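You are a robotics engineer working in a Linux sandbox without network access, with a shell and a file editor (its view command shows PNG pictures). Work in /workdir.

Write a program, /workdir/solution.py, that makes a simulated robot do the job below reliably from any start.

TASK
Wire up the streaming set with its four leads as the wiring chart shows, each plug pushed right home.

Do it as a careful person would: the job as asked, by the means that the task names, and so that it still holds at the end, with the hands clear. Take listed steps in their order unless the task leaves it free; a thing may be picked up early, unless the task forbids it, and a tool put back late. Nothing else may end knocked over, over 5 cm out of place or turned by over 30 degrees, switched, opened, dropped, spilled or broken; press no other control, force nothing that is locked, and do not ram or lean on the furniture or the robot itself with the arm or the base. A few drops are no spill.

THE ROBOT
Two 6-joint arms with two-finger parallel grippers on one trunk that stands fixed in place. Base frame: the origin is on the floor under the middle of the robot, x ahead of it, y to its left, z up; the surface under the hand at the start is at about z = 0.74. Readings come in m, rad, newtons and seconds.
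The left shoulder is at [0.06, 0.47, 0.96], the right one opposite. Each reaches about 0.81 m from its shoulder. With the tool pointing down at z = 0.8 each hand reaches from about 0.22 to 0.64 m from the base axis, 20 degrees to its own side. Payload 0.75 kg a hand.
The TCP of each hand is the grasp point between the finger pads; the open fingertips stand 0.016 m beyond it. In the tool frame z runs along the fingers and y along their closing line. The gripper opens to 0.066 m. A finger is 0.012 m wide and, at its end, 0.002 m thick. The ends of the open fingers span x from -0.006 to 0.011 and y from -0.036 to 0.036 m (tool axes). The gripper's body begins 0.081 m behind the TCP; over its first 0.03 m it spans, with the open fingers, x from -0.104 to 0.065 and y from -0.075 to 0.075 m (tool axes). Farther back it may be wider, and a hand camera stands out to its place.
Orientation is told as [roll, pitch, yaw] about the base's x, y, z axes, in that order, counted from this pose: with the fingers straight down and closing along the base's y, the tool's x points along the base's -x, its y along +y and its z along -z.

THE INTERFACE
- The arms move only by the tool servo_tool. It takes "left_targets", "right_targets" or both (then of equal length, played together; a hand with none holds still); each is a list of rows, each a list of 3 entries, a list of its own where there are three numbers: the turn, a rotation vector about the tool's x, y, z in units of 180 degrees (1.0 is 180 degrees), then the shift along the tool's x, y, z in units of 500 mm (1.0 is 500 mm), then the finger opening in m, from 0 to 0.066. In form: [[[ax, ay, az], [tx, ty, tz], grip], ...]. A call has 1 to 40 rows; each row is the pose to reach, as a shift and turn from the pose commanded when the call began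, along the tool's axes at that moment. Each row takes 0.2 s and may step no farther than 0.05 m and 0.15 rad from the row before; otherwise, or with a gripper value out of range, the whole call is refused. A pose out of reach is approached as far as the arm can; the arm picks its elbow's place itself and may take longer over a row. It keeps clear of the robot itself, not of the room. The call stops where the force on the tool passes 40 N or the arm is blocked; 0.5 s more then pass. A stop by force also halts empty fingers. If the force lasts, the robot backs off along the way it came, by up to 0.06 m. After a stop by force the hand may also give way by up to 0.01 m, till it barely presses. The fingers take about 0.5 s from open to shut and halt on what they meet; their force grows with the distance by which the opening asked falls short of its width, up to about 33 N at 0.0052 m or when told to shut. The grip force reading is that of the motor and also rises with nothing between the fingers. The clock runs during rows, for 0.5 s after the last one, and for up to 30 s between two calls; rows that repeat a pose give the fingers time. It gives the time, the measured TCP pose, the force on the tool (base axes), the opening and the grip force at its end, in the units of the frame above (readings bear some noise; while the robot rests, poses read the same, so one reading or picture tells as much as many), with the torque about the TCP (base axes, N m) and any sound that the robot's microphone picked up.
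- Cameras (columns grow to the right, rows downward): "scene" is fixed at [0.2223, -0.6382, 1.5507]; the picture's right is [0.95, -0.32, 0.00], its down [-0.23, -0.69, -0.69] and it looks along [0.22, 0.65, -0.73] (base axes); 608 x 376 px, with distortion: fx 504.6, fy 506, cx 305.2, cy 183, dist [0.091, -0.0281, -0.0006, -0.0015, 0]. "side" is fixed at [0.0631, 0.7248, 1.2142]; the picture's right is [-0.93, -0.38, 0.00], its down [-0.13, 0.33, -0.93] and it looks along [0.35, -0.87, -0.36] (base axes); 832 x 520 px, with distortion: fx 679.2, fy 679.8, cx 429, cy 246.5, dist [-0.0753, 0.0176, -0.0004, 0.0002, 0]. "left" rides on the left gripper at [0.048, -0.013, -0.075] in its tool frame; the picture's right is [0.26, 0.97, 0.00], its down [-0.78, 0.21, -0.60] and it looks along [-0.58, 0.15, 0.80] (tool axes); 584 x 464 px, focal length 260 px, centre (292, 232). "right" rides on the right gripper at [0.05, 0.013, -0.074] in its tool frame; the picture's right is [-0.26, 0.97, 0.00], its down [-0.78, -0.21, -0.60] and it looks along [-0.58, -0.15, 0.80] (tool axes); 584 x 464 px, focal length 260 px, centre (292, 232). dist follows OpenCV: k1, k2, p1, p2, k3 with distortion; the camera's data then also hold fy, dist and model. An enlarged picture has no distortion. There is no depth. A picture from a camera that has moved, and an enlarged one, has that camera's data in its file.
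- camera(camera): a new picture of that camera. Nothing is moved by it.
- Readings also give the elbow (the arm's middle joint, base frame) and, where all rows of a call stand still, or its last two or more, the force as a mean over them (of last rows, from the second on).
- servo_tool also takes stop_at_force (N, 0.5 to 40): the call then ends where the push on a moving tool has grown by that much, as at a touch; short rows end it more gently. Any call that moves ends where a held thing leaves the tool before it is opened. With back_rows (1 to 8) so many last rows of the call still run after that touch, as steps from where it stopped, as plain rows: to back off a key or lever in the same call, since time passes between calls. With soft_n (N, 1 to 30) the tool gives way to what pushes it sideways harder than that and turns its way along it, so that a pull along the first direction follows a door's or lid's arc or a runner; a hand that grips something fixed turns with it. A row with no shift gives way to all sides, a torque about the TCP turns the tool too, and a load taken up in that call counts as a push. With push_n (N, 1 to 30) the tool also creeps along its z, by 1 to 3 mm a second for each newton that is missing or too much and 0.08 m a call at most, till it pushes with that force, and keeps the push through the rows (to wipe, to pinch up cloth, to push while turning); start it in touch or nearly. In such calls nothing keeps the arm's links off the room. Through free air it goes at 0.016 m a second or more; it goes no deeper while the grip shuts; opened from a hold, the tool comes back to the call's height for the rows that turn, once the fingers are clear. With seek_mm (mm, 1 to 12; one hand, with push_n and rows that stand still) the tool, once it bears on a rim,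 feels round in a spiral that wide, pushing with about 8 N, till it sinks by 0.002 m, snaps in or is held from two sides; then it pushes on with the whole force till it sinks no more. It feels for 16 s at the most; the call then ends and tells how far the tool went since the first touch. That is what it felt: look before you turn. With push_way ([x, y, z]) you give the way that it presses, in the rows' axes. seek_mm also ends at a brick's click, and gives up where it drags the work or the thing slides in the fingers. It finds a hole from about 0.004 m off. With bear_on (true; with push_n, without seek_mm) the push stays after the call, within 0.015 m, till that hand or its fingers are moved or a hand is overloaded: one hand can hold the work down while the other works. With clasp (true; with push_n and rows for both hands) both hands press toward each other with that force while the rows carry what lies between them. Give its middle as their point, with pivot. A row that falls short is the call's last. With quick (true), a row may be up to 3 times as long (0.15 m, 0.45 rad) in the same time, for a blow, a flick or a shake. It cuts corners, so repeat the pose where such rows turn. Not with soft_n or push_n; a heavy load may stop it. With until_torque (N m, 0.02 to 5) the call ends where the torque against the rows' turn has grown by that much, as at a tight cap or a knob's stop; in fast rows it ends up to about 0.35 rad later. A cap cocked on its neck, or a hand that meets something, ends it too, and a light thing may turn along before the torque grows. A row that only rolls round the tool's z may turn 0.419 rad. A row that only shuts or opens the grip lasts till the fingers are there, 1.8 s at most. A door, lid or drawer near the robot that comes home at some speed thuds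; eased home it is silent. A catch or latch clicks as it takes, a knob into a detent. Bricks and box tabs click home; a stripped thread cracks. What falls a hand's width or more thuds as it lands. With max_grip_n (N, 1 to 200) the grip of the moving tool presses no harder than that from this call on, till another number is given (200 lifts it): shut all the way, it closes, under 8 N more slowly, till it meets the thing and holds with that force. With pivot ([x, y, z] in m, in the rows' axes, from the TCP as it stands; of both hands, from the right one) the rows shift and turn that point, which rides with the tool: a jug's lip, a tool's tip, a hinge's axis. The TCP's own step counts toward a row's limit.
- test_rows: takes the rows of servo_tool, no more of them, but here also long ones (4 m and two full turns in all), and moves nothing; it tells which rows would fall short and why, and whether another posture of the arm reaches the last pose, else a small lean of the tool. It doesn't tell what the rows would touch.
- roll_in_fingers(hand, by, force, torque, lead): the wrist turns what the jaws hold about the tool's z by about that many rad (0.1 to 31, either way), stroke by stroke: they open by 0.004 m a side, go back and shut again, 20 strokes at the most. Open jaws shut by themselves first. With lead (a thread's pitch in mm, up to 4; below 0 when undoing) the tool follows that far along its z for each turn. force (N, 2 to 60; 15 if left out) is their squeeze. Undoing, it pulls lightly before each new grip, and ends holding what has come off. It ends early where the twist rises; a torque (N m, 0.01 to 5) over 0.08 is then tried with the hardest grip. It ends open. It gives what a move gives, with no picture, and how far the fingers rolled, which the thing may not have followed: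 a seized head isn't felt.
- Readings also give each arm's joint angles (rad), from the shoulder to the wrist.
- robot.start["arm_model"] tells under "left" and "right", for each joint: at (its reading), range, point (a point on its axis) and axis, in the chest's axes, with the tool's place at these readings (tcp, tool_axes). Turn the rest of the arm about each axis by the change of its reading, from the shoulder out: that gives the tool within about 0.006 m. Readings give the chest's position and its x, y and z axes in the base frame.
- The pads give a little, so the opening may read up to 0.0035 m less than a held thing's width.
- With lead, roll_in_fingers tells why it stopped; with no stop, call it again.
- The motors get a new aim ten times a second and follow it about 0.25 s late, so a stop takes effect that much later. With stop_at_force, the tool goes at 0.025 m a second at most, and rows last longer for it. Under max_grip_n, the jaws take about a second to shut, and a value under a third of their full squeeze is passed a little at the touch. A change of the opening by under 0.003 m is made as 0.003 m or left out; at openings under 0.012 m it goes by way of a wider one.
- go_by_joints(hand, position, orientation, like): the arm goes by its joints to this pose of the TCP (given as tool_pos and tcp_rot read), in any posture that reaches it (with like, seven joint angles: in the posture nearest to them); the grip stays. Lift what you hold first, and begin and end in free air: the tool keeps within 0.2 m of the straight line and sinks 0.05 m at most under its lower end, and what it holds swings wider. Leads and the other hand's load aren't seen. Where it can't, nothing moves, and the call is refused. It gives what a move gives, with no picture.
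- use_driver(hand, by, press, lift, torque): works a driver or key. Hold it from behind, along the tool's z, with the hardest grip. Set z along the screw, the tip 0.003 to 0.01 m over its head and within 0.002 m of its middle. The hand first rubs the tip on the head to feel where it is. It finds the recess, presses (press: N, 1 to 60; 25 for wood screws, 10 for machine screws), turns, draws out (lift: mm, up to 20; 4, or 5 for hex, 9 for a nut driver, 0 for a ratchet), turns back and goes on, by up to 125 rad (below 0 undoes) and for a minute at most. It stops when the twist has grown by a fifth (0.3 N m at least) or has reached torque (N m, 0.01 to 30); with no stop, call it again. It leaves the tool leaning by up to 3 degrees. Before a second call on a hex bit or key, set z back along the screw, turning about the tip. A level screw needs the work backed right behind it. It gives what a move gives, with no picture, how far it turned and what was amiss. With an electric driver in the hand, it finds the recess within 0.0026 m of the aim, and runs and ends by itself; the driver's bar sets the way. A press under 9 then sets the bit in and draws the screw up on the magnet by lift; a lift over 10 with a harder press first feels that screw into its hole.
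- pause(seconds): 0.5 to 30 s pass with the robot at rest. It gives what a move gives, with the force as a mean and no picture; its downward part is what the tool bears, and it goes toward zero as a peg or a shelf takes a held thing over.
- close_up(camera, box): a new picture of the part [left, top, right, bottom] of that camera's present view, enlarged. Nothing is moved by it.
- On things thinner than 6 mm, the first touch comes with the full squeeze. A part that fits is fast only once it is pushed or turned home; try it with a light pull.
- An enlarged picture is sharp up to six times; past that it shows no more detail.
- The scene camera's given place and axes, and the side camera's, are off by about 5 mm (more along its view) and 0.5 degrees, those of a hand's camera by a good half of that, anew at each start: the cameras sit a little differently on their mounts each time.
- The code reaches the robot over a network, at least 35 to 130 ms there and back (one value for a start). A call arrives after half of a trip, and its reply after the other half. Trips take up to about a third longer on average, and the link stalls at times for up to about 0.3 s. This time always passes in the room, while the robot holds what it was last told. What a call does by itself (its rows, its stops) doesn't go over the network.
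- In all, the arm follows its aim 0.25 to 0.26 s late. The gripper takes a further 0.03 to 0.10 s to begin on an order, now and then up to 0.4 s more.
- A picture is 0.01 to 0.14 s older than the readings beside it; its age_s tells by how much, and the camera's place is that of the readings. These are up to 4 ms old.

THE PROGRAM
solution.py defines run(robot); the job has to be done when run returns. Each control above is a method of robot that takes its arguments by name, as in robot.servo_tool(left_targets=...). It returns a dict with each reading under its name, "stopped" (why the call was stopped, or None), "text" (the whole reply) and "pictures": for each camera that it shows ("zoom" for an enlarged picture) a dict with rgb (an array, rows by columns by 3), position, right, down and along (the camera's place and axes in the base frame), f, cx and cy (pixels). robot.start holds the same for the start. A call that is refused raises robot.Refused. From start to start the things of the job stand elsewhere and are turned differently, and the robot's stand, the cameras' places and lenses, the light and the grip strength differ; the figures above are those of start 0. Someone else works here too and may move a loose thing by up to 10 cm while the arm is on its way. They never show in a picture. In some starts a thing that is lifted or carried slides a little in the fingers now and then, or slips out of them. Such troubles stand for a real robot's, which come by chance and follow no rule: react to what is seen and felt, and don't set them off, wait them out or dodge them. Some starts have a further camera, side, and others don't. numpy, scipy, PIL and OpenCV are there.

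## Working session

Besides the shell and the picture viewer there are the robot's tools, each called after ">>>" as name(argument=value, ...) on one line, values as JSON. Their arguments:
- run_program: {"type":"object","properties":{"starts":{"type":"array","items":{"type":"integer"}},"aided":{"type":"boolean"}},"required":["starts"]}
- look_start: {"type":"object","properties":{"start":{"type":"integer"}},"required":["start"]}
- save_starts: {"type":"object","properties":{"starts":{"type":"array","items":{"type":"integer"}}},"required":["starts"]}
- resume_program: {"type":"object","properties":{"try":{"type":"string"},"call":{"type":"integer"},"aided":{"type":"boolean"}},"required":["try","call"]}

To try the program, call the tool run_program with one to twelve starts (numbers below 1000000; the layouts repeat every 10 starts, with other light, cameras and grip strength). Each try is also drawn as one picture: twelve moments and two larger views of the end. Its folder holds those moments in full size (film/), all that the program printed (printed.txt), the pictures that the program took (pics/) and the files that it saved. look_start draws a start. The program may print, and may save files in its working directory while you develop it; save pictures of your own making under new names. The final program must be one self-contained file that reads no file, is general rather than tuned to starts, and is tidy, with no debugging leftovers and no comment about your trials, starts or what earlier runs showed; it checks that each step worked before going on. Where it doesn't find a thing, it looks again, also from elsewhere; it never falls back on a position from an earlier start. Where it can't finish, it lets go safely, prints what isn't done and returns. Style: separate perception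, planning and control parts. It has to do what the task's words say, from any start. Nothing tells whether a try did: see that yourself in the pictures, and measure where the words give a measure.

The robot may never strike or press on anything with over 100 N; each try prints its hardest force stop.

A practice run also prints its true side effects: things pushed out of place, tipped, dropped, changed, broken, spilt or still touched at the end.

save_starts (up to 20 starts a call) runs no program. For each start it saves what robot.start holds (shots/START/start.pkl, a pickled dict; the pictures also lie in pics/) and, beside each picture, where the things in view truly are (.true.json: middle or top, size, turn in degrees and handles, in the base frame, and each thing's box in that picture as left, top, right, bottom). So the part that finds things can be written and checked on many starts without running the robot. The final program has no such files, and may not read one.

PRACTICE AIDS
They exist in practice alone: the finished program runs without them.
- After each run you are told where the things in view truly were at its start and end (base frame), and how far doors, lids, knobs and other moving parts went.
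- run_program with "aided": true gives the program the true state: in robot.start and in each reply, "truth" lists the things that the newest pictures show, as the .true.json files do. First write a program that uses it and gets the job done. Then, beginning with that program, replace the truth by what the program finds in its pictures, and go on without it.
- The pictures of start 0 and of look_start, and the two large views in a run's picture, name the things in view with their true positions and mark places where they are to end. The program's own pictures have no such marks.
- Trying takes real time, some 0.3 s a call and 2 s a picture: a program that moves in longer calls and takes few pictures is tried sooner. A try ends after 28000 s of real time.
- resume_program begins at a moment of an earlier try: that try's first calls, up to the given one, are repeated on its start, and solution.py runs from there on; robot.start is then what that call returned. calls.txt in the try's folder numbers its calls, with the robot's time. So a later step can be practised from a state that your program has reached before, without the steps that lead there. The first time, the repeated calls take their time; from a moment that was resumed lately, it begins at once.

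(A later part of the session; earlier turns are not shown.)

>>> run_program(starts=[3,5,6,7,8,9])

```text
start 3: the program ran to its end; ended at 336 s after 364 calls; force stops 0; side effects: none; picture: runs/019_start3/film.png
truly, at the start (base frame, m): video lead middle [0.285, 0.107, 0.743]; video plug middle [0.403, 0.141, 0.745], turned -87.0 degrees; video plug middle [0.406, 0.085, 0.745], turned -87.0 degrees; network lead middle [0.287, 0.008, 0.743]; network plug middle [0.408, 0.032, 0.746], turned -87.0 degrees; network plug middle [0.411, -0.022, 0.746], turned -96.0 degrees; sound lead middle [0.29, -0.088, 0.743]; sound plug middle [0.413, -0.074, 0.745], turned -94.0 degrees; sound plug middle [0.411, -0.13, 0.745], turned -98.0 degrees; usb lead middle [0.317, -0.221, 0.743]; usb plug middle [0.438, -0.246, 0.745], turned -115.0 degrees; usb plug middle [0.415, -0.297, 0.745], turned -115.0 degrees; worn stick module middle [0.405, -0.39, 0.757], turned -90.0 degrees; game cartridge middle [0.325, 0.365, 0.748], turned -6.0 degrees
truly, at the end (base frame, m): video lead middle [0.362, 0.077, 0.766]; video plug middle [0.478, 0.135, 0.787], turned -90.0 degrees; video plug middle [0.478, 0.016, 0.787], turned -90.0 degrees; network lead middle [0.379, -0.04, 0.765]; network plug middle [0.482, 0.085, 0.787], turned -89.0 degrees; network plug middle [0.482, -0.16, 0.787], turned -90.0 degrees; sound lead middle [0.369, -0.151, 0.765]; sound plug middle [0.483, -0.062, 0.787], turned -90.0 degrees; sound plug middle [0.483, -0.238, 0.787], turned -90.0 degrees; usb lead middle [0.37, -0.153, 0.767]; usb plug middle [0.479, -0.2, 0.787], turned -91.0 degrees; usb plug middle [0.479, -0.1, 0.787], turned -90.0 degrees; game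 cartridge middle [0.325, 0.365, 0.748], turned -6.0 degrees; worn stick module middle [0.405, -0.39, 0.757], turned -90.0 degrees; portable drive middle [0.455, 0.365, 0.748], turned 5.0 degrees; brown postal box right front ear middle [0.288, 0.469, 0.741], turned to -0.0 degrees (shut 90.0, open 0.0)
truly, parts that move: brown postal box right front ear turns from 90 (shut) to 0 (open) degrees: -0 at the start, -0 to -0 on the way, -0 at the end; brown postal box right side turns from 90 (shut) to 0 (open) degrees: 0 at the start, 0 to 0 on the way, 0 at the end
All eight plugs are home.

start 5: the program ran to its end; ended at 334 s after 363 calls; force stops 0; side effects: none; picture: runs/019_start5/film.png
truly, at the start (base frame, m): video lead middle [0.324, 0.169, 0.743]; video plug middle [0.434, 0.227, 0.745], turned -75.0 degrees; video plug middle [0.448, 0.172, 0.745], turned -75.0 degrees; network lead middle [0.288, 0.027, 0.743]; network plug middle [0.403, 0.079, 0.746], turned -79.0 degrees; network plug middle [0.414, 0.024, 0.746], turned -79.0 degrees; sound lead middle [0.301, -0.195, 0.743]; sound plug middle [0.4, -0.116, 0.745], turned -64.0 degrees; sound plug middle [0.424, -0.167, 0.745], turned -64.0 degrees; usb lead middle [0.299, -0.311, 0.743]; usb plug middle [0.407, -0.251, 0.745], turned -74.0 degrees; usb plug middle [0.422, -0.304, 0.745], turned -74.0 degrees; worn stick module middle [0.405, -0.39, 0.757], turned -90.0 degrees; game cartridge middle [0.325, 0.365, 0.748], turned -6.0 degrees; portable drive middle [0.455, 0.365, 0.748], turned 5.0 degrees; left lock ring middle [0.439, -0.52, 0.774], turned -90.0 degrees
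truly, at the end (base frame, m): video lead middle [0.362, 0.077, 0.765]; video plug middle [0.478, 0.135, 0.787], turned -90.0 degrees; video plug middle [0.478, 0.017, 0.787], turned -91.0 degrees; network lead middle [0.379, -0.038, 0.767]; network plug middle [0.482, 0.085, 0.787], turned -90.0 degrees; network plug middle [0.482, -0.16, 0.787], turned -90.0 degrees; sound lead middle [0.369, -0.149, 0.765]; sound plug middle [0.483, -0.062, 0.787], turned -90.0 degrees; sound plug middle [0.483, -0.238, 0.787], turned -90.0 degrees; usb lead middle [0.363, -0.148, 0.765]; usb plug middle [0.48, -0.1, 0.787], turned -90.0 degrees; usb plug middle [0.479, -0.2, 0.787], turned -90.0 degrees; game cartridge middle [0.325, 0.365, 0.748], turned -6.0 degrees; worn stick module middle [0.405, -0.39, 0.757], turned -90.0 degrees; portable drive middle [0.455, 0.365, 0.748], turned 5.0 degrees; brown postal box right front ear middle [0.288, 0.47, 0.741], turned to -0.0 degrees (shut 90.0, open 0.0)
truly, parts that move: brown postal box right front ear turns from 90 (shut) to 0 (open) degrees: -0 at the start, -0 to -0 on the way, -0 at the end; brown postal box right side turns from 90 (shut) to 0 (open) degrees: 0 at the start, 0 to 0 on the way, 0 at the end; brown postal box right back ear turns from 90 (shut) to 0 (open) degrees: 0 at the start, 0 to 0 on the way, 0 at the end
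Setback: the video plug sits badly in the fingers.
All eight plugs are home.

start 6: the program ran to its end; ended at 334 s after 364 calls; force stops 0; side effects: none; picture: runs/019_start6/film.png
truly, at the start (base frame, m): video lead middle [0.287, 0.177, 0.743]; video plug middle [0.404, 0.218, 0.745], turned -83.0 degrees; video plug middle [0.41, 0.163, 0.745], turned -83.0 degrees; network lead middle [0.279, 0.017, 0.743]; network plug middle [0.403, 0.037, 0.746], turned -94.0 degrees; network plug middle [0.399, -0.019, 0.746], turned -94.0 degrees; sound lead middle [0.311, -0.121, 0.743]; sound plug middle [0.427, -0.073, 0.745], turned -83.0 degrees; sound plug middle [0.438, -0.129, 0.745], turned -81.0 degrees; usb lead middle [0.259, -0.155, 0.743]; usb plug middle [0.376, -0.194, 0.745], turned -117.0 degrees; usb plug middle [0.348, -0.24, 0.745], turned -121.0 degrees; worn stick module middle [0.405, -0.39, 0.757], turned -90.0 degrees; new stick module middle [0.439, -0.52, 0.775], turned -89.0 degrees; gamepad faceplate middle [0.445, -0.54, 0.776], turned -90.0 degrees; modular gamepad shell middle [0.428, -0.54, 0.761], turned -90.0 degrees
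truly, at the end (base frame, m): video lead middle [0.362, 0.075, 0.766]; video plug middle [0.478, 0.135, 0.787], turned -90.0 degrees; video plug middle [0.478, 0.016, 0.787], turned -90.0 degrees; network lead middle [0.379, -0.038, 0.769]; network plug middle [0.482, 0.085, 0.787], turned -90.0 degrees; network plug middle [0.482, -0.16, 0.787], turned -90.0 degrees; sound lead middle [0.368, -0.149, 0.768]; sound plug middle [0.483, -0.062, 0.787], turned -90.0 degrees; sound plug middle [0.483, -0.238, 0.787], turned -90.0 degrees; usb lead middle [0.363, -0.149, 0.765]; usb plug middle [0.479, -0.1, 0.787], turned -90.0 degrees; usb plug middle [0.479, -0.2, 0.788], turned -90.0 degrees; game cartridge middle [0.325, 0.365, 0.748], turned -6.0 degrees; worn stick module middle [0.405, -0.39, 0.757], turned -90.0 degrees; portable drive middle [0.455, 0.365, 0.748], turned 5.0 degrees; brown postal box right front ear middle [0.288, 0.469, 0.741], turned to -0.0 degrees (shut 90.0, open 0.0)
truly, parts that move: brown postal box right front ear turns from 90 (shut) to 0 (open) degrees: -0 at the start, -0 to -0 on the way, -0 at the end; brown postal box right side turns from 90 (shut) to 0 (open) degrees: 0 at the start, 0 to 0 on the way, 0 at the end
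All eight plugs are home.

start 7: the program ran to its end; ended at 326 s after 364 calls; force stops 0; side effects: none; picture: runs/019_start7/film.png
truly, at the start (base frame, m): video lead middle [0.3, 0.189, 0.743]; video plug middle [0.423, 0.205, 0.745], turned -96.0 degrees; video plug middle [0.417, 0.149, 0.745], turned -96.0 degrees; network lead middle [0.272, -0.042, 0.743]; network plug middle [0.359, 0.048, 0.746], turned -57.0 degrees; network plug middle [0.39, 0.0, 0.746], turned -57.0 degrees; sound lead middle [0.318, -0.152, 0.743]; sound plug middle [0.422, -0.082, 0.745], turned -69.0 degrees; sound plug middle [0.442, -0.135, 0.745], turned -69.0 degrees; usb lead middle [0.304, -0.295, 0.743]; usb plug middle [0.412, -0.235, 0.745], turned -74.0 degrees; usb plug middle [0.427, -0.288, 0.745], turned -74.0 degrees; game cartridge middle [0.325, 0.365, 0.748], turned -6.0 degrees; worn stick module middle [0.405, -0.39, 0.757], turned -90.0 degrees; portable drive middle [0.455, 0.365, 0.748], turned 5.0 degrees
truly, at the end (base frame, m): video lead middle [0.363, 0.074, 0.766]; video plug middle [0.478, 0.135, 0.788], turned -90.0 degrees; video plug middle [0.478, 0.016, 0.787], turned -90.0 degrees; network lead middle [0.379, -0.039, 0.767]; network plug middle [0.482, 0.085, 0.787], turned -90.0 degrees; network plug middle [0.482, -0.16, 0.787], turned -90.0 degrees; sound lead middle [0.369, -0.148, 0.765]; sound plug middle [0.483, -0.062, 0.787], turned -90.0 degrees; sound plug middle [0.483, -0.238, 0.787], turned -90.0 degrees; usb lead middle [0.373, -0.16, 0.768]; usb plug middle [0.479, -0.2, 0.787], turned -91.0 degrees; usb plug middle [0.479, -0.1, 0.788], turned -90.0 degrees; game cartridge middle [0.325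, 0.365, 0.748], turned -6.0 degrees; worn stick module middle [0.405, -0.39, 0.757], turned -90.0 degrees; portable drive middle [0.455, 0.365, 0.748], turned 5.0 degrees; gamepad faceplate middle [0.445, -0.54, 0.776], turned -90.0 degrees
truly, parts that move: brown postal box right front ear turns from 90 (shut) to 0 (open) degrees: -0 at the start, -0 to -0 on the way, -0 at the end; brown postal box right side turns from 90 (shut) to 0 (open) degrees: 0 at the start, 0 to 0 on the way, 0 at the end
All eight plugs are home.

start 8: the program ran to its end; ended at 346 s after 384 calls; force stops 0; side effects: none; picture: runs/019_start8/film.png
truly, at the start (base frame, m): video lead middle [0.303, 0.165, 0.743]; video plug middle [0.424, 0.193, 0.745], turned -90.0 degrees; video plug middle [0.424, 0.137, 0.745], turned -90.0 degrees; network lead middle [0.301, 0.045, 0.743]; network plug middle [0.415, 0.096, 0.746], turned -78.0 degrees; network plug middle [0.427, 0.041, 0.746], turned -79.0 degrees; sound lead middle [0.276, -0.034, 0.745]; sound plug middle [0.401, -0.065, 0.745], turned 82.0 degrees; sound plug middle [0.364, -0.098, 0.746], turned 44.0 degrees; usb lead middle [0.296, -0.202, 0.743]; usb plug middle [0.42, -0.198, 0.745], turned -101.0 degrees; usb plug middle [0.409, -0.252, 0.745], turned -101.0 degrees; worn stick module middle [0.405, -0.39, 0.757], turned -90.0 degrees; game cartridge middle [0.325, 0.365, 0.748], turned -6.0 degrees; portable drive middle [0.455, 0.365, 0.748], turned 5.0 degrees; new stick module middle [0.439, -0.52, 0.775], turned -89.0 degrees
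truly, at the end (base frame, m): video lead middle [0.363, 0.076, 0.767]; video plug middle [0.478, 0.136, 0.788], turned -91.0 degrees; video plug middle [0.478, 0.016, 0.787], turned -90.0 degrees; network lead middle [0.379, -0.038, 0.77]; network plug middle [0.482, 0.085, 0.788], turned -90.0 degrees; network plug middle [0.482, -0.16, 0.787], turned -90.0 degrees; sound lead middle [0.386, -0.148, 0.769]; sound plug middle [0.483, -0.062, 0.787], turned 90.0 degrees; sound plug middle [0.483, -0.238, 0.787], turned 89.0 degrees; usb lead middle [0.366, -0.161, 0.774]; usb plug middle [0.479, -0.1, 0.787], turned -91.0 degrees; usb plug middle [0.479, -0.2, 0.787], turned -91.0 degrees; game cartridge middle [0.325, 0.365, 0.748], turned -6.0 degrees; worn stick module middle [0.405, -0.39, 0.757], turned -90.0 degrees; portable drive middle [0.455, 0.365, 0.748], turned 5.0 degrees; new stick module middle [0.439, -0.52, 0.775], turned -89.0 degrees
truly, parts that move: brown postal box right front ear turns from 90 (shut) to 0 (open) degrees: -0 at the start, -0 to -0 on the way, -0 at the end; brown postal box right side turns from 90 (shut) to 0 (open) degrees: 0 at the start, 0 to 0 on the way, 0 at the end
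All eight plugs are home.

start 9: the program ran to its end; ended at 352 s after 366 calls; force stops 0; side effects: none; picture: runs/019_start9/film.png
truly, at the start (base frame, m): video lead middle [0.32, 0.106, 0.744]; video plug middle [0.441, 0.159, 0.745], turned -75.0 degrees; video plug middle [0.432, 0.108, 0.745], turned -70.0 degrees; network lead middle [0.3, 0.04, 0.744]; network plug middle [0.42, 0.046, 0.746], turned -101.0 degrees; network plug middle [0.421, 0.003, 0.746], turned -96.0 degrees; sound lead middle [0.291, -0.067, 0.743]; sound plug middle [0.417, -0.06, 0.745], turned -100.0 degrees; sound plug middle [0.408, -0.116, 0.745], turned -100.0 degrees; usb lead middle [0.311, -0.223, 0.743]; usb plug middle [0.431, -0.253, 0.745], turned -117.0 degrees; usb plug middle [0.405, -0.303, 0.745], turned -117.0 degrees; worn stick module middle [0.405, -0.39, 0.757], turned -90.0 degrees; new stick module middle [0.439, -0.52, 0.775], turned -89.0 degrees; gamepad faceplate middle [0.445, -0.54, 0.776], turned -90.0 degrees; game cartridge middle [0.325, 0.365, 0.748], turned -6.0 degrees
truly, at the end (base frame, m): video lead middle [0.363, 0.073, 0.764]; video plug middle [0.478, 0.135, 0.787], turned -90.0 degrees; video plug middle [0.478, 0.016, 0.786], turned -90.0 degrees; network lead middle [0.378, -0.038, 0.769]; network plug middle [0.482, 0.085, 0.787], turned -91.0 degrees; network plug middle [0.482, -0.16, 0.787], turned -91.0 degrees; sound lead middle [0.369, -0.15, 0.765]; sound plug middle [0.483, -0.062, 0.787], turned -90.0 degrees; sound plug middle [0.482, -0.238, 0.787], turned -90.0 degrees; usb lead middle [0.371, -0.152, 0.768]; usb plug middle [0.479, -0.2, 0.787], turned -91.0 degrees; usb plug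 middle [0.479, -0.1, 0.787], turned -90.0 degrees; game cartridge middle [0.325, 0.365, 0.748], turned -6.0 degrees; worn stick module middle [0.405, -0.39, 0.757], turned -90.0 degrees; portable drive middle [0.455, 0.365, 0.748], turned 5.0 degrees; brown postal box right front ear middle [0.288, 0.469, 0.741], turned to -0.0 degrees (shut 90.0, open 0.0)
truly, parts that move: brown postal box right front ear turns from 90 (shut) to 0 (open) degrees: -0 at the start, -0 to -0 on the way, -0 at the end; brown postal box right side turns from 90 (shut) to 0 (open) degrees: 0 at the start, 0 to 0 on the way, 0 at the end
All eight plugs are home.
```

```bash
cd /workdir; mkdir -p old/src_019; cp src/*.py old/src_019/; for s in 3 5 6 7 8 9; do echo == $s; grep -E 'STANDOFF|PRINT|PUT BACK|PUSH AGAIN|WITHDRAW|PRESSED|MOVE|real |locate False|stopped' runs/019_start$s/notes.txt | awk '/PRESSED True True/{n++;next} /STANDOFF/{printf "%s ",$6;next} {print substr($0,1,110)} END{print "snaps",n}'; done
```

```text
== 3
-0.0 -0.6 -0.8 -0.5 [180 170s]   locate False (1.0, 12) [0. 0. 0. 0. 0. 0.]
-0.2 -0.8 -1.0 -0.4 -0.3 -0.4 -0.6 -0.6 0.2 -0.4 -0.2 -0.1 [364 336s] PRINT All eight plugs are home.
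[364 336s] real 567 cpu 14
snaps 8
== 5
-0.7 -0.5 [103 102s]   locate False (0.86, 19) [0. 0. 0. 0. 0. 0.]
-0.7 -0.3 -0.6 -0.2 [246 231s]   locate False (1.0, 14) [0. 0. 0. 0. 0. 0.]
[256 241s] PRINT Setback: the video plug sits badly in the fingers.
[256 241s] PUT BACK
-0.8 -0.2 -0.2 -0.6 -0.7 -0.3 -0.6 -0.2 -0.6 -0.3 [363 334s] PRINT All eight plugs are home.
[363 334s] real 583 cpu 14
snaps 8
== 6
-0.8 -0.2 -1.2 [133 131s]   locate False (0.93, 13) [0. 0. 0. 0. 0. 0.]
[157 149s]  PRESSED True False
6.1 [163 154s] PUSH AGAIN computer LINE
-0.9 -1.0 -0.6 -0.2 [303 282s]   locate False (0.0, 0) [0. 0. 0. 0. 0. 0.]
-0.5 -0.5 -0.5 -0.2 -0.7 -0.9 -0.7 -0.8 -0.0 [364 334s] PRINT All eight plugs are home.
[364 334s] real 582 cpu 14
snaps 8
== 7
-0.8 -0.8 [123 115s]  PRESSED True False
6.0 [129 120s] PUSH AGAIN computer LINE
-0.8 -0.9 -1.0 -0.5 -0.4 [302 276s]   locate False (1.0, 14) [0. 0. 0. 0. 0. 0.]
-0.9 -1.0 -0.4 -0.6 -0.7 -0.7 -0.6 -1.0 -0.8 [364 326s] PRINT All eight plugs are home.
[364 326s] real 575 cpu 14
snaps 8
== 8
-0.4 -0.7 [127 120s]  PRESSED True False
3.5 [133 125s] PUSH AGAIN computer LINE
-0.9 -1.0 -0.7 -0.4 -0.2 -0.5 -0.4 -0.1 -0.1 -0.8 -0.3 0.0 -0.6 -0.0 [384 346s] PRINT All eight plugs are home.
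[384 346s] real 654 cpu 15
snaps 8
== 9
-0.9 [90 90s]  PRESSED True False
4.3 [96 97s] PUSH AGAIN computer LINE
-0.5 -0.9 -0.8 [195 189s]   locate False (1.0, 5) [0. 0. 0. 0. 0. 0.]
-0.5 -0.5 [269 265s]   locate False (1.0, 12) [0. 0. 0. 0. 0. 0.]
-0.8 -0.2 -0.4 -1.1 -0.2 -0.6 -0.1 -0.4 -0.6 -0.4 [366 352s] PRINT All eight plugs are home.
[366 352s] real 600 cpu 14
snaps 8
```

View /workdir/runs/019_start8/film.png

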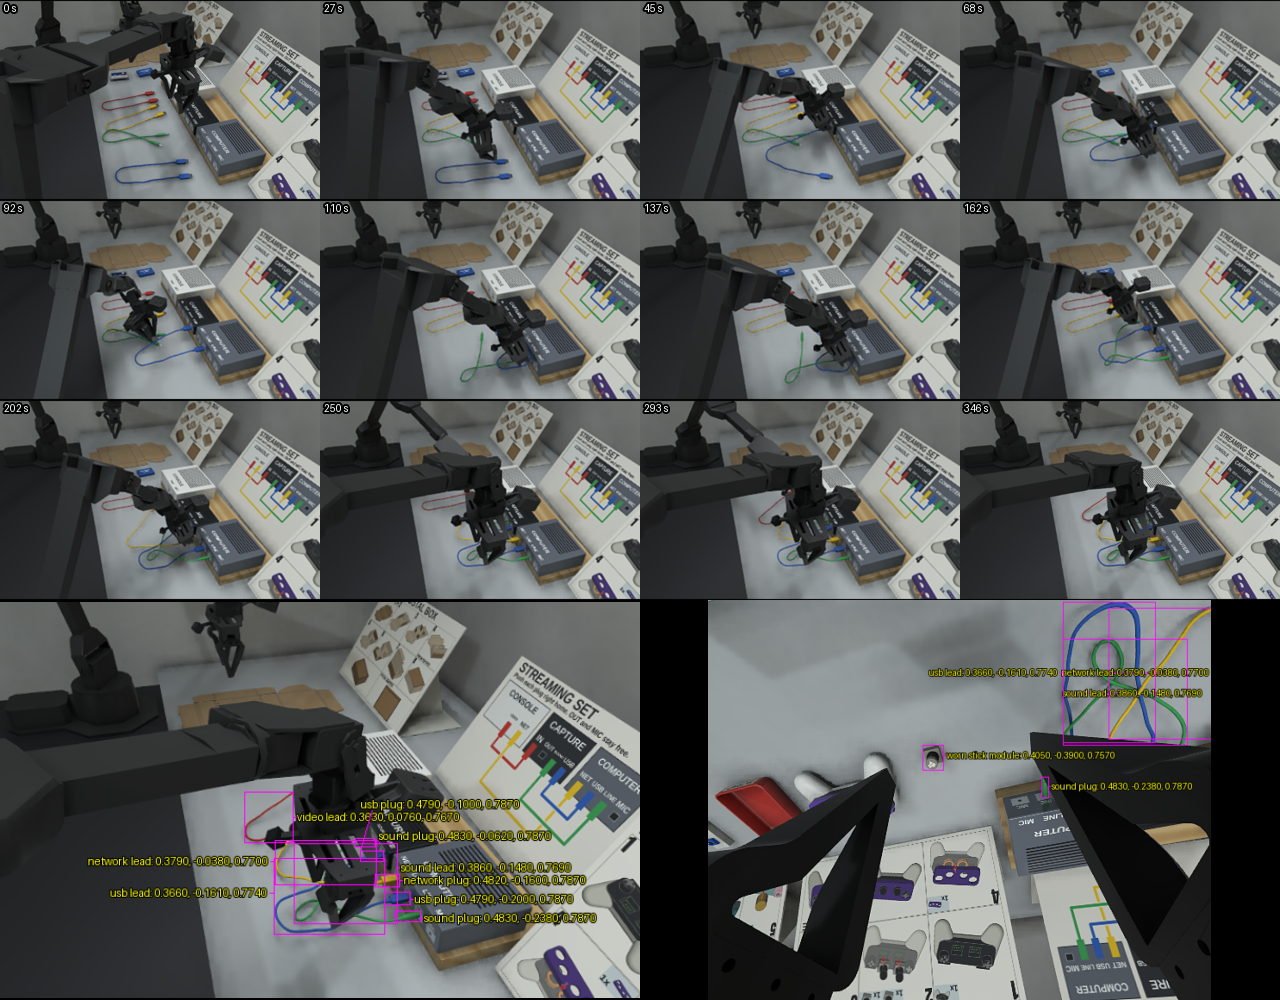

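```bash
cd /workdir; awk -F'[][ ]' '$2>=244 && $2<=285' runs/019_start5/notes.txt | cut -c1-210
```

```text
[244 229s]  STANDOFF console NET -0.2 1.0 [ 0.2  0.1 -0.2  1.   0.4  0.2]
[244 229s] JOB ('capture IN', 'left', array([-23.3, -27. ]), 34, 'v(-45,199,13|0.43)') cpu 0.0
[245 231s]   go left [-79.5 192.1  21.8  -1.4 -27.6  14. ] err [ 1.2  2.6  1.5 -0.3  0.1  0.3] F [0.8, -0.3, 1.8] q [1.85, 0.66]
[246 231s]   locate False (1.0, 14) [0. 0. 0. 0. 0. 0.]
[246 231s]   plugs v(-45,197,14|1.00) v(-60,252,14|1.00)
[246 231s]   loose v(-45,197,14|1.00) v(-60,252,14|1.00)
[248 232s]   go left [-61.9 192.9 -11.7   0.  -27.   14.5] err [ 0.2 -2.3  0.6 -0.3 -0.1  0.3] F [-4.7, 3.6, 2.5] q [1.76, 0.65]
[250 234s]   go left [-52.9 195.2 -29.6   0.  -27.   14.6] err [ 0.  -0.8  1.  -0.2 -0.   0.2] F [-3.2, 3.3, 1.6] q [1.74, 0.62]
[251 235s]   grip 0.0 0.0189 32.5 [-52.5 194.1 -28.7  -0.2 -27.   14.8]
[252 237s]   go left [-61.3 191.9   1.1  -0.2 -27.   14.8] err [-1.7  0.6 -1.4  0.3  0.1 -0.1] F [3.6, -3.3, -4.1] q [1.77, 0.67]
[252 237s]  ENTER capture IN
[253 237s]   held 1.0 [-1.5 -0.4  0.5  0.5 -0.7 -0.9] in set [-41.4 197.9 -12.6   0.7  -0.6  13.7]
[254 241s]   go left [-50.6  40.1  12.5  -0.8 -26.3   1.4] err [ 1.7  2.3 -1.   0.3  0.3 -0.2] F [-5.5, 8.1, 1.0] q [1.15, 0.9]
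[255 241s]   locate True (0.85, 35) [-0.3  0.   0.1  0.   0.  -0. ]
[256 241s]   held 1.0 [ -0.8   0.1   4.6   0.4 -21.9   0.3] in set [-28.2  42.4   3.4   0.7 -21.6   0.3]
[256 241s] PRINT Setback: the video plug sits badly in the fingers.
[256 241s] PUT BACK
[258 243s]   go left [-61.   42.6  12.   -0.1 -26.2   0.9] err [-3.2 -1.9 -2.9  0.5 -0.2 -0.7] F [4.9, -8.4, -2.0] q [1.19, 0.9]
[259 246s]   go left [-77.8  45.6   4.3  -0.7  -4.4   1. ] err [ 2.1  1.7  2.5 -0.2 -0.1  0.3] F [1.5, -1.4, 2.3] q [0.99, 1.15]
[260 248s]   go left [-75.5  45.3 -25.6  -0.7  -4.4   1. ] err [-0.9 -2.1  1.3 -0.   0.  -0.2] F [-4.4, 7.3, 2.3] q [0.97, 1.11]
[262 250s]   grip 0.0309 0.031 0.2 [-76.   41.8 -24.1  -1.1  -4.5   0.9]
[263 252s]   go left [-79.4  42.6  19.9  -1.1  -4.5   0.9] err [-0.9  0.8 -4.8  0.3  0.3  0. ] F [6.3, -7.0, -3.0] q [0.98, 1.18]
[264 253s]   go left [-80.9  46.1  44.2  -0.7  -4.4   1. ] err [ 0.8  0.   1.4 -0.3 -0.1  0. ] F [5.5, -7.8, -1.4] q [0.98, 1.22]
[265 253s]   locate True (0.98, 83) [-1.  -0.2  0.3  0.  -0.1 -0. ]
[265 253s]   plugs v(-59,252,30|1.00) v(-76,40,-7|1.00)
[265 253s]   loose v(-59,252,30|1.00) v(-76,40,-7|1.00)
[265 253s] JOB ('console VIDEO', 'left', array([-23.3, -27. ]), 34, 'v(-59,252,30|1.00)') cpu 0.0
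[266 255s]   go left [-89.5 235.   22.   -0.7 -27.3  30.2] err [ 0.3 -0.5  2.9 -0.5  0.1  0.3] F [0.4, -1.6, 2.2] q [1.9, 0.77]
[267 255s]   locate True (0.97, 34) [ 0.7  0.   0.1 -0.  -0.  -0. ]
[267 255s]   plugs v(-59,250,30|1.00)
[267 255s]   loose v(-59,250,30|1.00) v(-76,40,-7|0.90)
[269 257s]   go left [-72.9 241.2 -11.7   0.  -27.   30.5] err [ 1.2 -0.8  0.6  0.1  0.1 -0.3] F [-2.7, 2.9, 2.3] q [1.85, 0.73]
[271 259s]   go left [-65.5 245.6 -29.6   0.  -27.   30.6] err [ 0.7 -1.5  0.1 -0.3 -0.  -0. ] F [-2.2, 1.9, 2.6] q [1.84, 0.68]
[272 260s]   grip 0.0 0.0191 32.4 [-64.6 243.8 -29.7  -0.3 -27.   30.8]
[273 262s]   go left [-72.4 239.3   0.1  -0.3 -27.   30.8] err [-1.8 -0.  -0.4  0.1 -0.2  0.4] F [3.1, -3.4, -4.2] q [1.86, 0.75]
[273 262s]  ENTER console VIDEO
[274 262s]   held 0.99 [-0.9 -0.6  0.7  0.  -0.6 -1.7] in set [-54.8 250.7 -11.6   0.2  -0.7  29.5]
[275 265s]   go left [-51.2 159.   11.3  -0.3 -26.4   1.7] err [1.4 1.2 0.1 0.1 0.2 0. ] F [-5.0, 4.6, 1.8] q [1.69, 0.62]
[276 265s]   locate True (1.0, 46) [ 0.2  0.2 -0.1 -0.   0.1  0.1]
[277 265s]   held 1.0 [ 0.   0.1 -0.  -0.1 -0.1  0.2] in set [-26.9 160.6  -0.3  -0.    0.3   0.4]
[278 266s]   go left [-42.2 159.   11.4  -0.3 -26.4   1.5] err [-0.7 -0.5 -0.9  0.2 -0.  -0.2] F [-3.6, 4.2, 1.8] q [1.66, 0.62]
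[279 268s]   nudge [5.9 0.4 0.6] 0 tip [-6.5 -0.4  0. ] [ 0.3  0.1 -0.1] F [-4.6, 5.1, 1.2] pinch [-0.4  0. ] -17.1
[280 268s]   held 1.0 [-0.2  0.   0.1 -0.   0.2  0.2] in set [-14.9 158.5  -0.    0.2   0.3   0.2]
[281 269s]   nudge [3.7 0.3 0. ] 0 tip [-3.6 -0.2 -0.3] [0.3 0.3 0.1] F [-4.8, 4.0, 1.2] pinch [-0.3 -0.2] -16.9
[282 270s]   nudge [2.1 0.1 0.2] 0 tip [-0.7 -0.6  0.4] [0.3 0.2 0. ] F [-5.2, 4.0, 1.7] pinch [-0.6  0.5] -16.9
[283 271s]   nudge [ 0.4  0.4 -0.3] 0 tip [-0.3 -0.  -0.1] [0.3 0.3 0.1] F [-3.7, 2.0, 0.9] pinch [-0.1  0. ] -16.9
[283 271s]  PRESS [-0.3 -0.  -0.1]
[284 272s]   nudge [ 1.2 -0.  -0. ] 3.5 tip [ 1.1  0.  -0.2] [ 0.2  0.4 -0.3] F [-8.1, 3.3, 0.7] pinch [0.2 0. ] -16.9
[285 272s]   held 0.99 [ 0.1  0.  -0.1 -0.1  0.2  0. ] in set [ -7.3 159.2  -0.5   0.1   0.6  -0.2]
```

```bash
cd /workdir; awk -F'[][ ]' '$2>=108 && $2<=145' runs/019_start7/notes.txt | cut -c1-190
```

```text
[108 106s]   nudge [ 1.7 -0.  -0. ] 3.5 tip [ 1.9  0.4 -0.5] [0.1 0.3 0.2] F [-9.0, -3.7, -0.1] pinch [ 0.3 -0.4] -14.9
[109 106s]   held 0.97 [-0.  -0.  -0.   0.4  0.1 -0.1] in set [ -11.4 -214.1   -0.     0.6    0.4    0.1]
[110 107s]   nudge [ 2. -0. -0.] 1.5 tip [3.7 0.3 0.1] [0.4 0.3 0.2] F [-9.8, -2.7, -1.2] pinch [0.2 0.2] -14.9
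[111 107s]   held 0.97 [-0.1 -0.  -0.4 -0.   1.5 -0.2] in set [  -9.5 -214.2    0.     0.4    1.8   -0.1]
[112 108s]   nudge [ 1.9 -0.  -0.1] 1.5 tip [ 5.1  0.3 -0.7] [0.5 1.8 0. ] F [-12.9, -4.7, -1.5] pinch [0.3 0.2] -14.9
[113 108s]   held 0.96 [ 0.  -0.  -0.2  0.3  0.5 -0.1] in set [  -8.1 -213.8    0.1    0.8    2.2   -0.1]
[114 109s]   nudge [ 1.4 -0.  -0.3] 3.5 tip [7.5 0.1 0.4] [ 0.9  2.  -0.1] F [-15.4, -3.4, -0.4] pinch [0.1 1.4] -14.9
[115 109s]   held 0.98 [-0.   0.  -0.9  0.3  2.7  0.2] in set [  -5.5 -213.9    0.5    1.2    4.7    0.2]
[116 111s]   nudge [ 2.6 -0.  -1. ] 1.5 tip [ 7.8  0.6 -1.3] [1.2 4.7 0.3] F [-21.1, -5.1, 2.1] pinch [0.4 1. ] -15.0
[117 111s]   held 0.98 [ 0.1 -0.2  0.  -0.2 -0.5 -0.6] in set [  -5.2 -213.8    0.3    0.9    4.2   -0.4]
[118 112s]   nudge [ 0.2 -0.  -0.8] 3.5 tip [ 8.4  0.7 -1. ] [ 0.8  4.3 -0. ] F [-23.6, -4.0, 0.4] pinch [0.7 1.1] -15.1
[119 112s]   held 0.98 [-0.4 -0.  -0.1  0.3 -0.1 -0.2] in set [  -5.3 -213.9    0.1    1.2    4.2   -0.3]
[120 113s]   nudge [ 0.  -0.  -0.6] 3.5 tip [10.6  0.2 -0.1] [ 1.3  3.8 -0.4] F [-25.2, -5.9, -2.0] pinch [0.4 1.7] -14.7
[121 113s]   held 0.99 [-2.8  0.  -1.  -0.4  1.1  0.2] in set [  -5.3 -213.8    0.5    1.     4.9   -0.3]
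[122 115s]   nudge [ 0.  -0.  -0.9] 1.5 tip [10.7  0.3 -0.1] [ 1.3  4.4 -0.1] F [-22.7, -4.3, -0.6] pinch [0.3 1.9] -11.9
[123 115s]   held 1.0 [-3.  -0.1 -1.2 -0.7  0.8 -0.2] in set [  -5.5 -214.     0.3    0.5    5.2   -0.4]
[123 115s]  PRESSED True False
[125 117s]   grip 0.0206 0.0209 0.1 [ -20.3 -213.4   15.7   -0.7  -28.5    1. ]
[126 119s]   go right [ -34.6 -213.3   42.1   -0.7  -28.5    1. ] err [-3.4  1.5 -2.5  0.  -0.3  0.6] F [4.5, 2.6, -3.0] q [1.96, 0.48]
[127 120s]   go right [ -55. -214.   55.    0.  -27.    0.] err [ 0.3  0.8  1.1 -0.1  0.1  0.3] F [4.0, 3.4, -3.1] q [1.99, 0.54]
[128 120s]   locate True (1.0, 127) [ 0.1  0.   0.1  0.  -0.1 -0. ]
[129 120s]  STANDOFF computer LINE 6.0 0.97 [-6.   0.1 -0.7  0.2  0.7 -1.4]
[129 120s] PUSH AGAIN computer LINE
[130 121s]   go right [ -48.3 -214.    48.3    0.   -27.     0. ] err [-2.  -0.7 -2.5 -0.1  0.1  0.1] F [-4.1, -3.5, 1.4] q [1.98, 0.51]
[131 121s]   locate True (0.97, 97) [-0.1 -0.  -0.2 -0.   0.1 -0. ]
[132 122s]   go right [ -36.9 -214.    26.1    0.   -27.     0. ] err [-0.   0.4 -0.1 -0.1  0.2  0.1] F [-3.9, -3.9, 2.7] q [1.94, 0.48]
[133 124s]   go right [ -27.9 -214.     8.2    0.   -27.     0. ] err [-0.   0.9 -0.4 -0.1  0.2  0.1] F [-4.1, -3.9, 3.2] q [1.92, 0.45]
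[134 125s]   grip 0.0 0.0086 28.3 [ -27.5 -213.3    7.7    0.   -26.8   -0.1]
[135 125s]   held 0.96 [-1.8 -0.  -0.2 -0.5  0.9 -1. ] in set [  -7.  -213.8   -0.    -0.4    0.9   -1.2]
[136 126s]   go right [ -25.7 -213.7    7.9    0.1  -26.8   -0.2] err [-1.7  0.2 -0.3  0.1  0.  -0.1] F [-7.3, -3.8, 4.8] q [1.91, 0.44]
[136 126s]  PRESS [ 6.4  0.2 -0.6]
[137 127s]   nudge [ 0.  -0.3 -0. ] 3.5 tip [ 7.   0.2 -0.6] [-0.3  0.9 -1. ] F [-8.6, -2.4, 2.7] pinch [ 0.7 -0.1] -14.7
[138 127s]   held 0.97 [ 0.   0.  -0.  -0.3  0.   0.1] in set [  -6.2 -213.8   -0.2   -0.7    0.9   -0.9]
[139 128s]   nudge [ 0.8 -0.1 -0. ] 3.5 tip [ 7.5  0.3 -0.6] [-0.6  0.9 -0.6] F [-12.4, -2.5, 0.0] pinch [ 0.6 -0.1] -14.7
[140 128s]   held 0.98 [-0.  -0.  -0.  -0.3  0.   0. ] in set [  -5.8 -213.9   -0.1   -1.     0.9   -0.7]
[141 130s]   nudge [ 0.5 -0.  -0. ] 3.5 tip [ 8.2  0.2 -0.4] [-0.8  0.8 -0.9] F [-15.3, -2.6, -0.3] pinch [ 0.6 -0. ] -14.7
[142 130s]   held 0.97 [ 0.1  0.  -0.1 -0.2 -0.1  0.2] in set [  -5.  -213.8   -0.2   -1.     0.7   -0.8]
[143 131s]   nudge [ 0.8 -0.1 -0. ] 3.5 tip [ 8.9  0.3 -0.3] [-1.   0.7 -0.4] F [-19.2, -3.7, -2.2] pinch [ 0.5 -0. ] -14.9
[144 131s]   held 0.99 [-0.   0.  -0.1 -0.1  0.3  0.1] in set [  -4.2 -213.6   -0.2   -1.2    1.    -0.4]
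[145 132s]    >> ['heard: snap']
[145 132s]   nudge [ 0.8 -0.2 -0. ] 3.5 tip [12.8  0.3  1.4] [-1.   0.5 -0.2] F [-17.3, -2.8, -5.0] pinch [0.5 1.6] -14.8
[145 132s]  PRESSED True True
```

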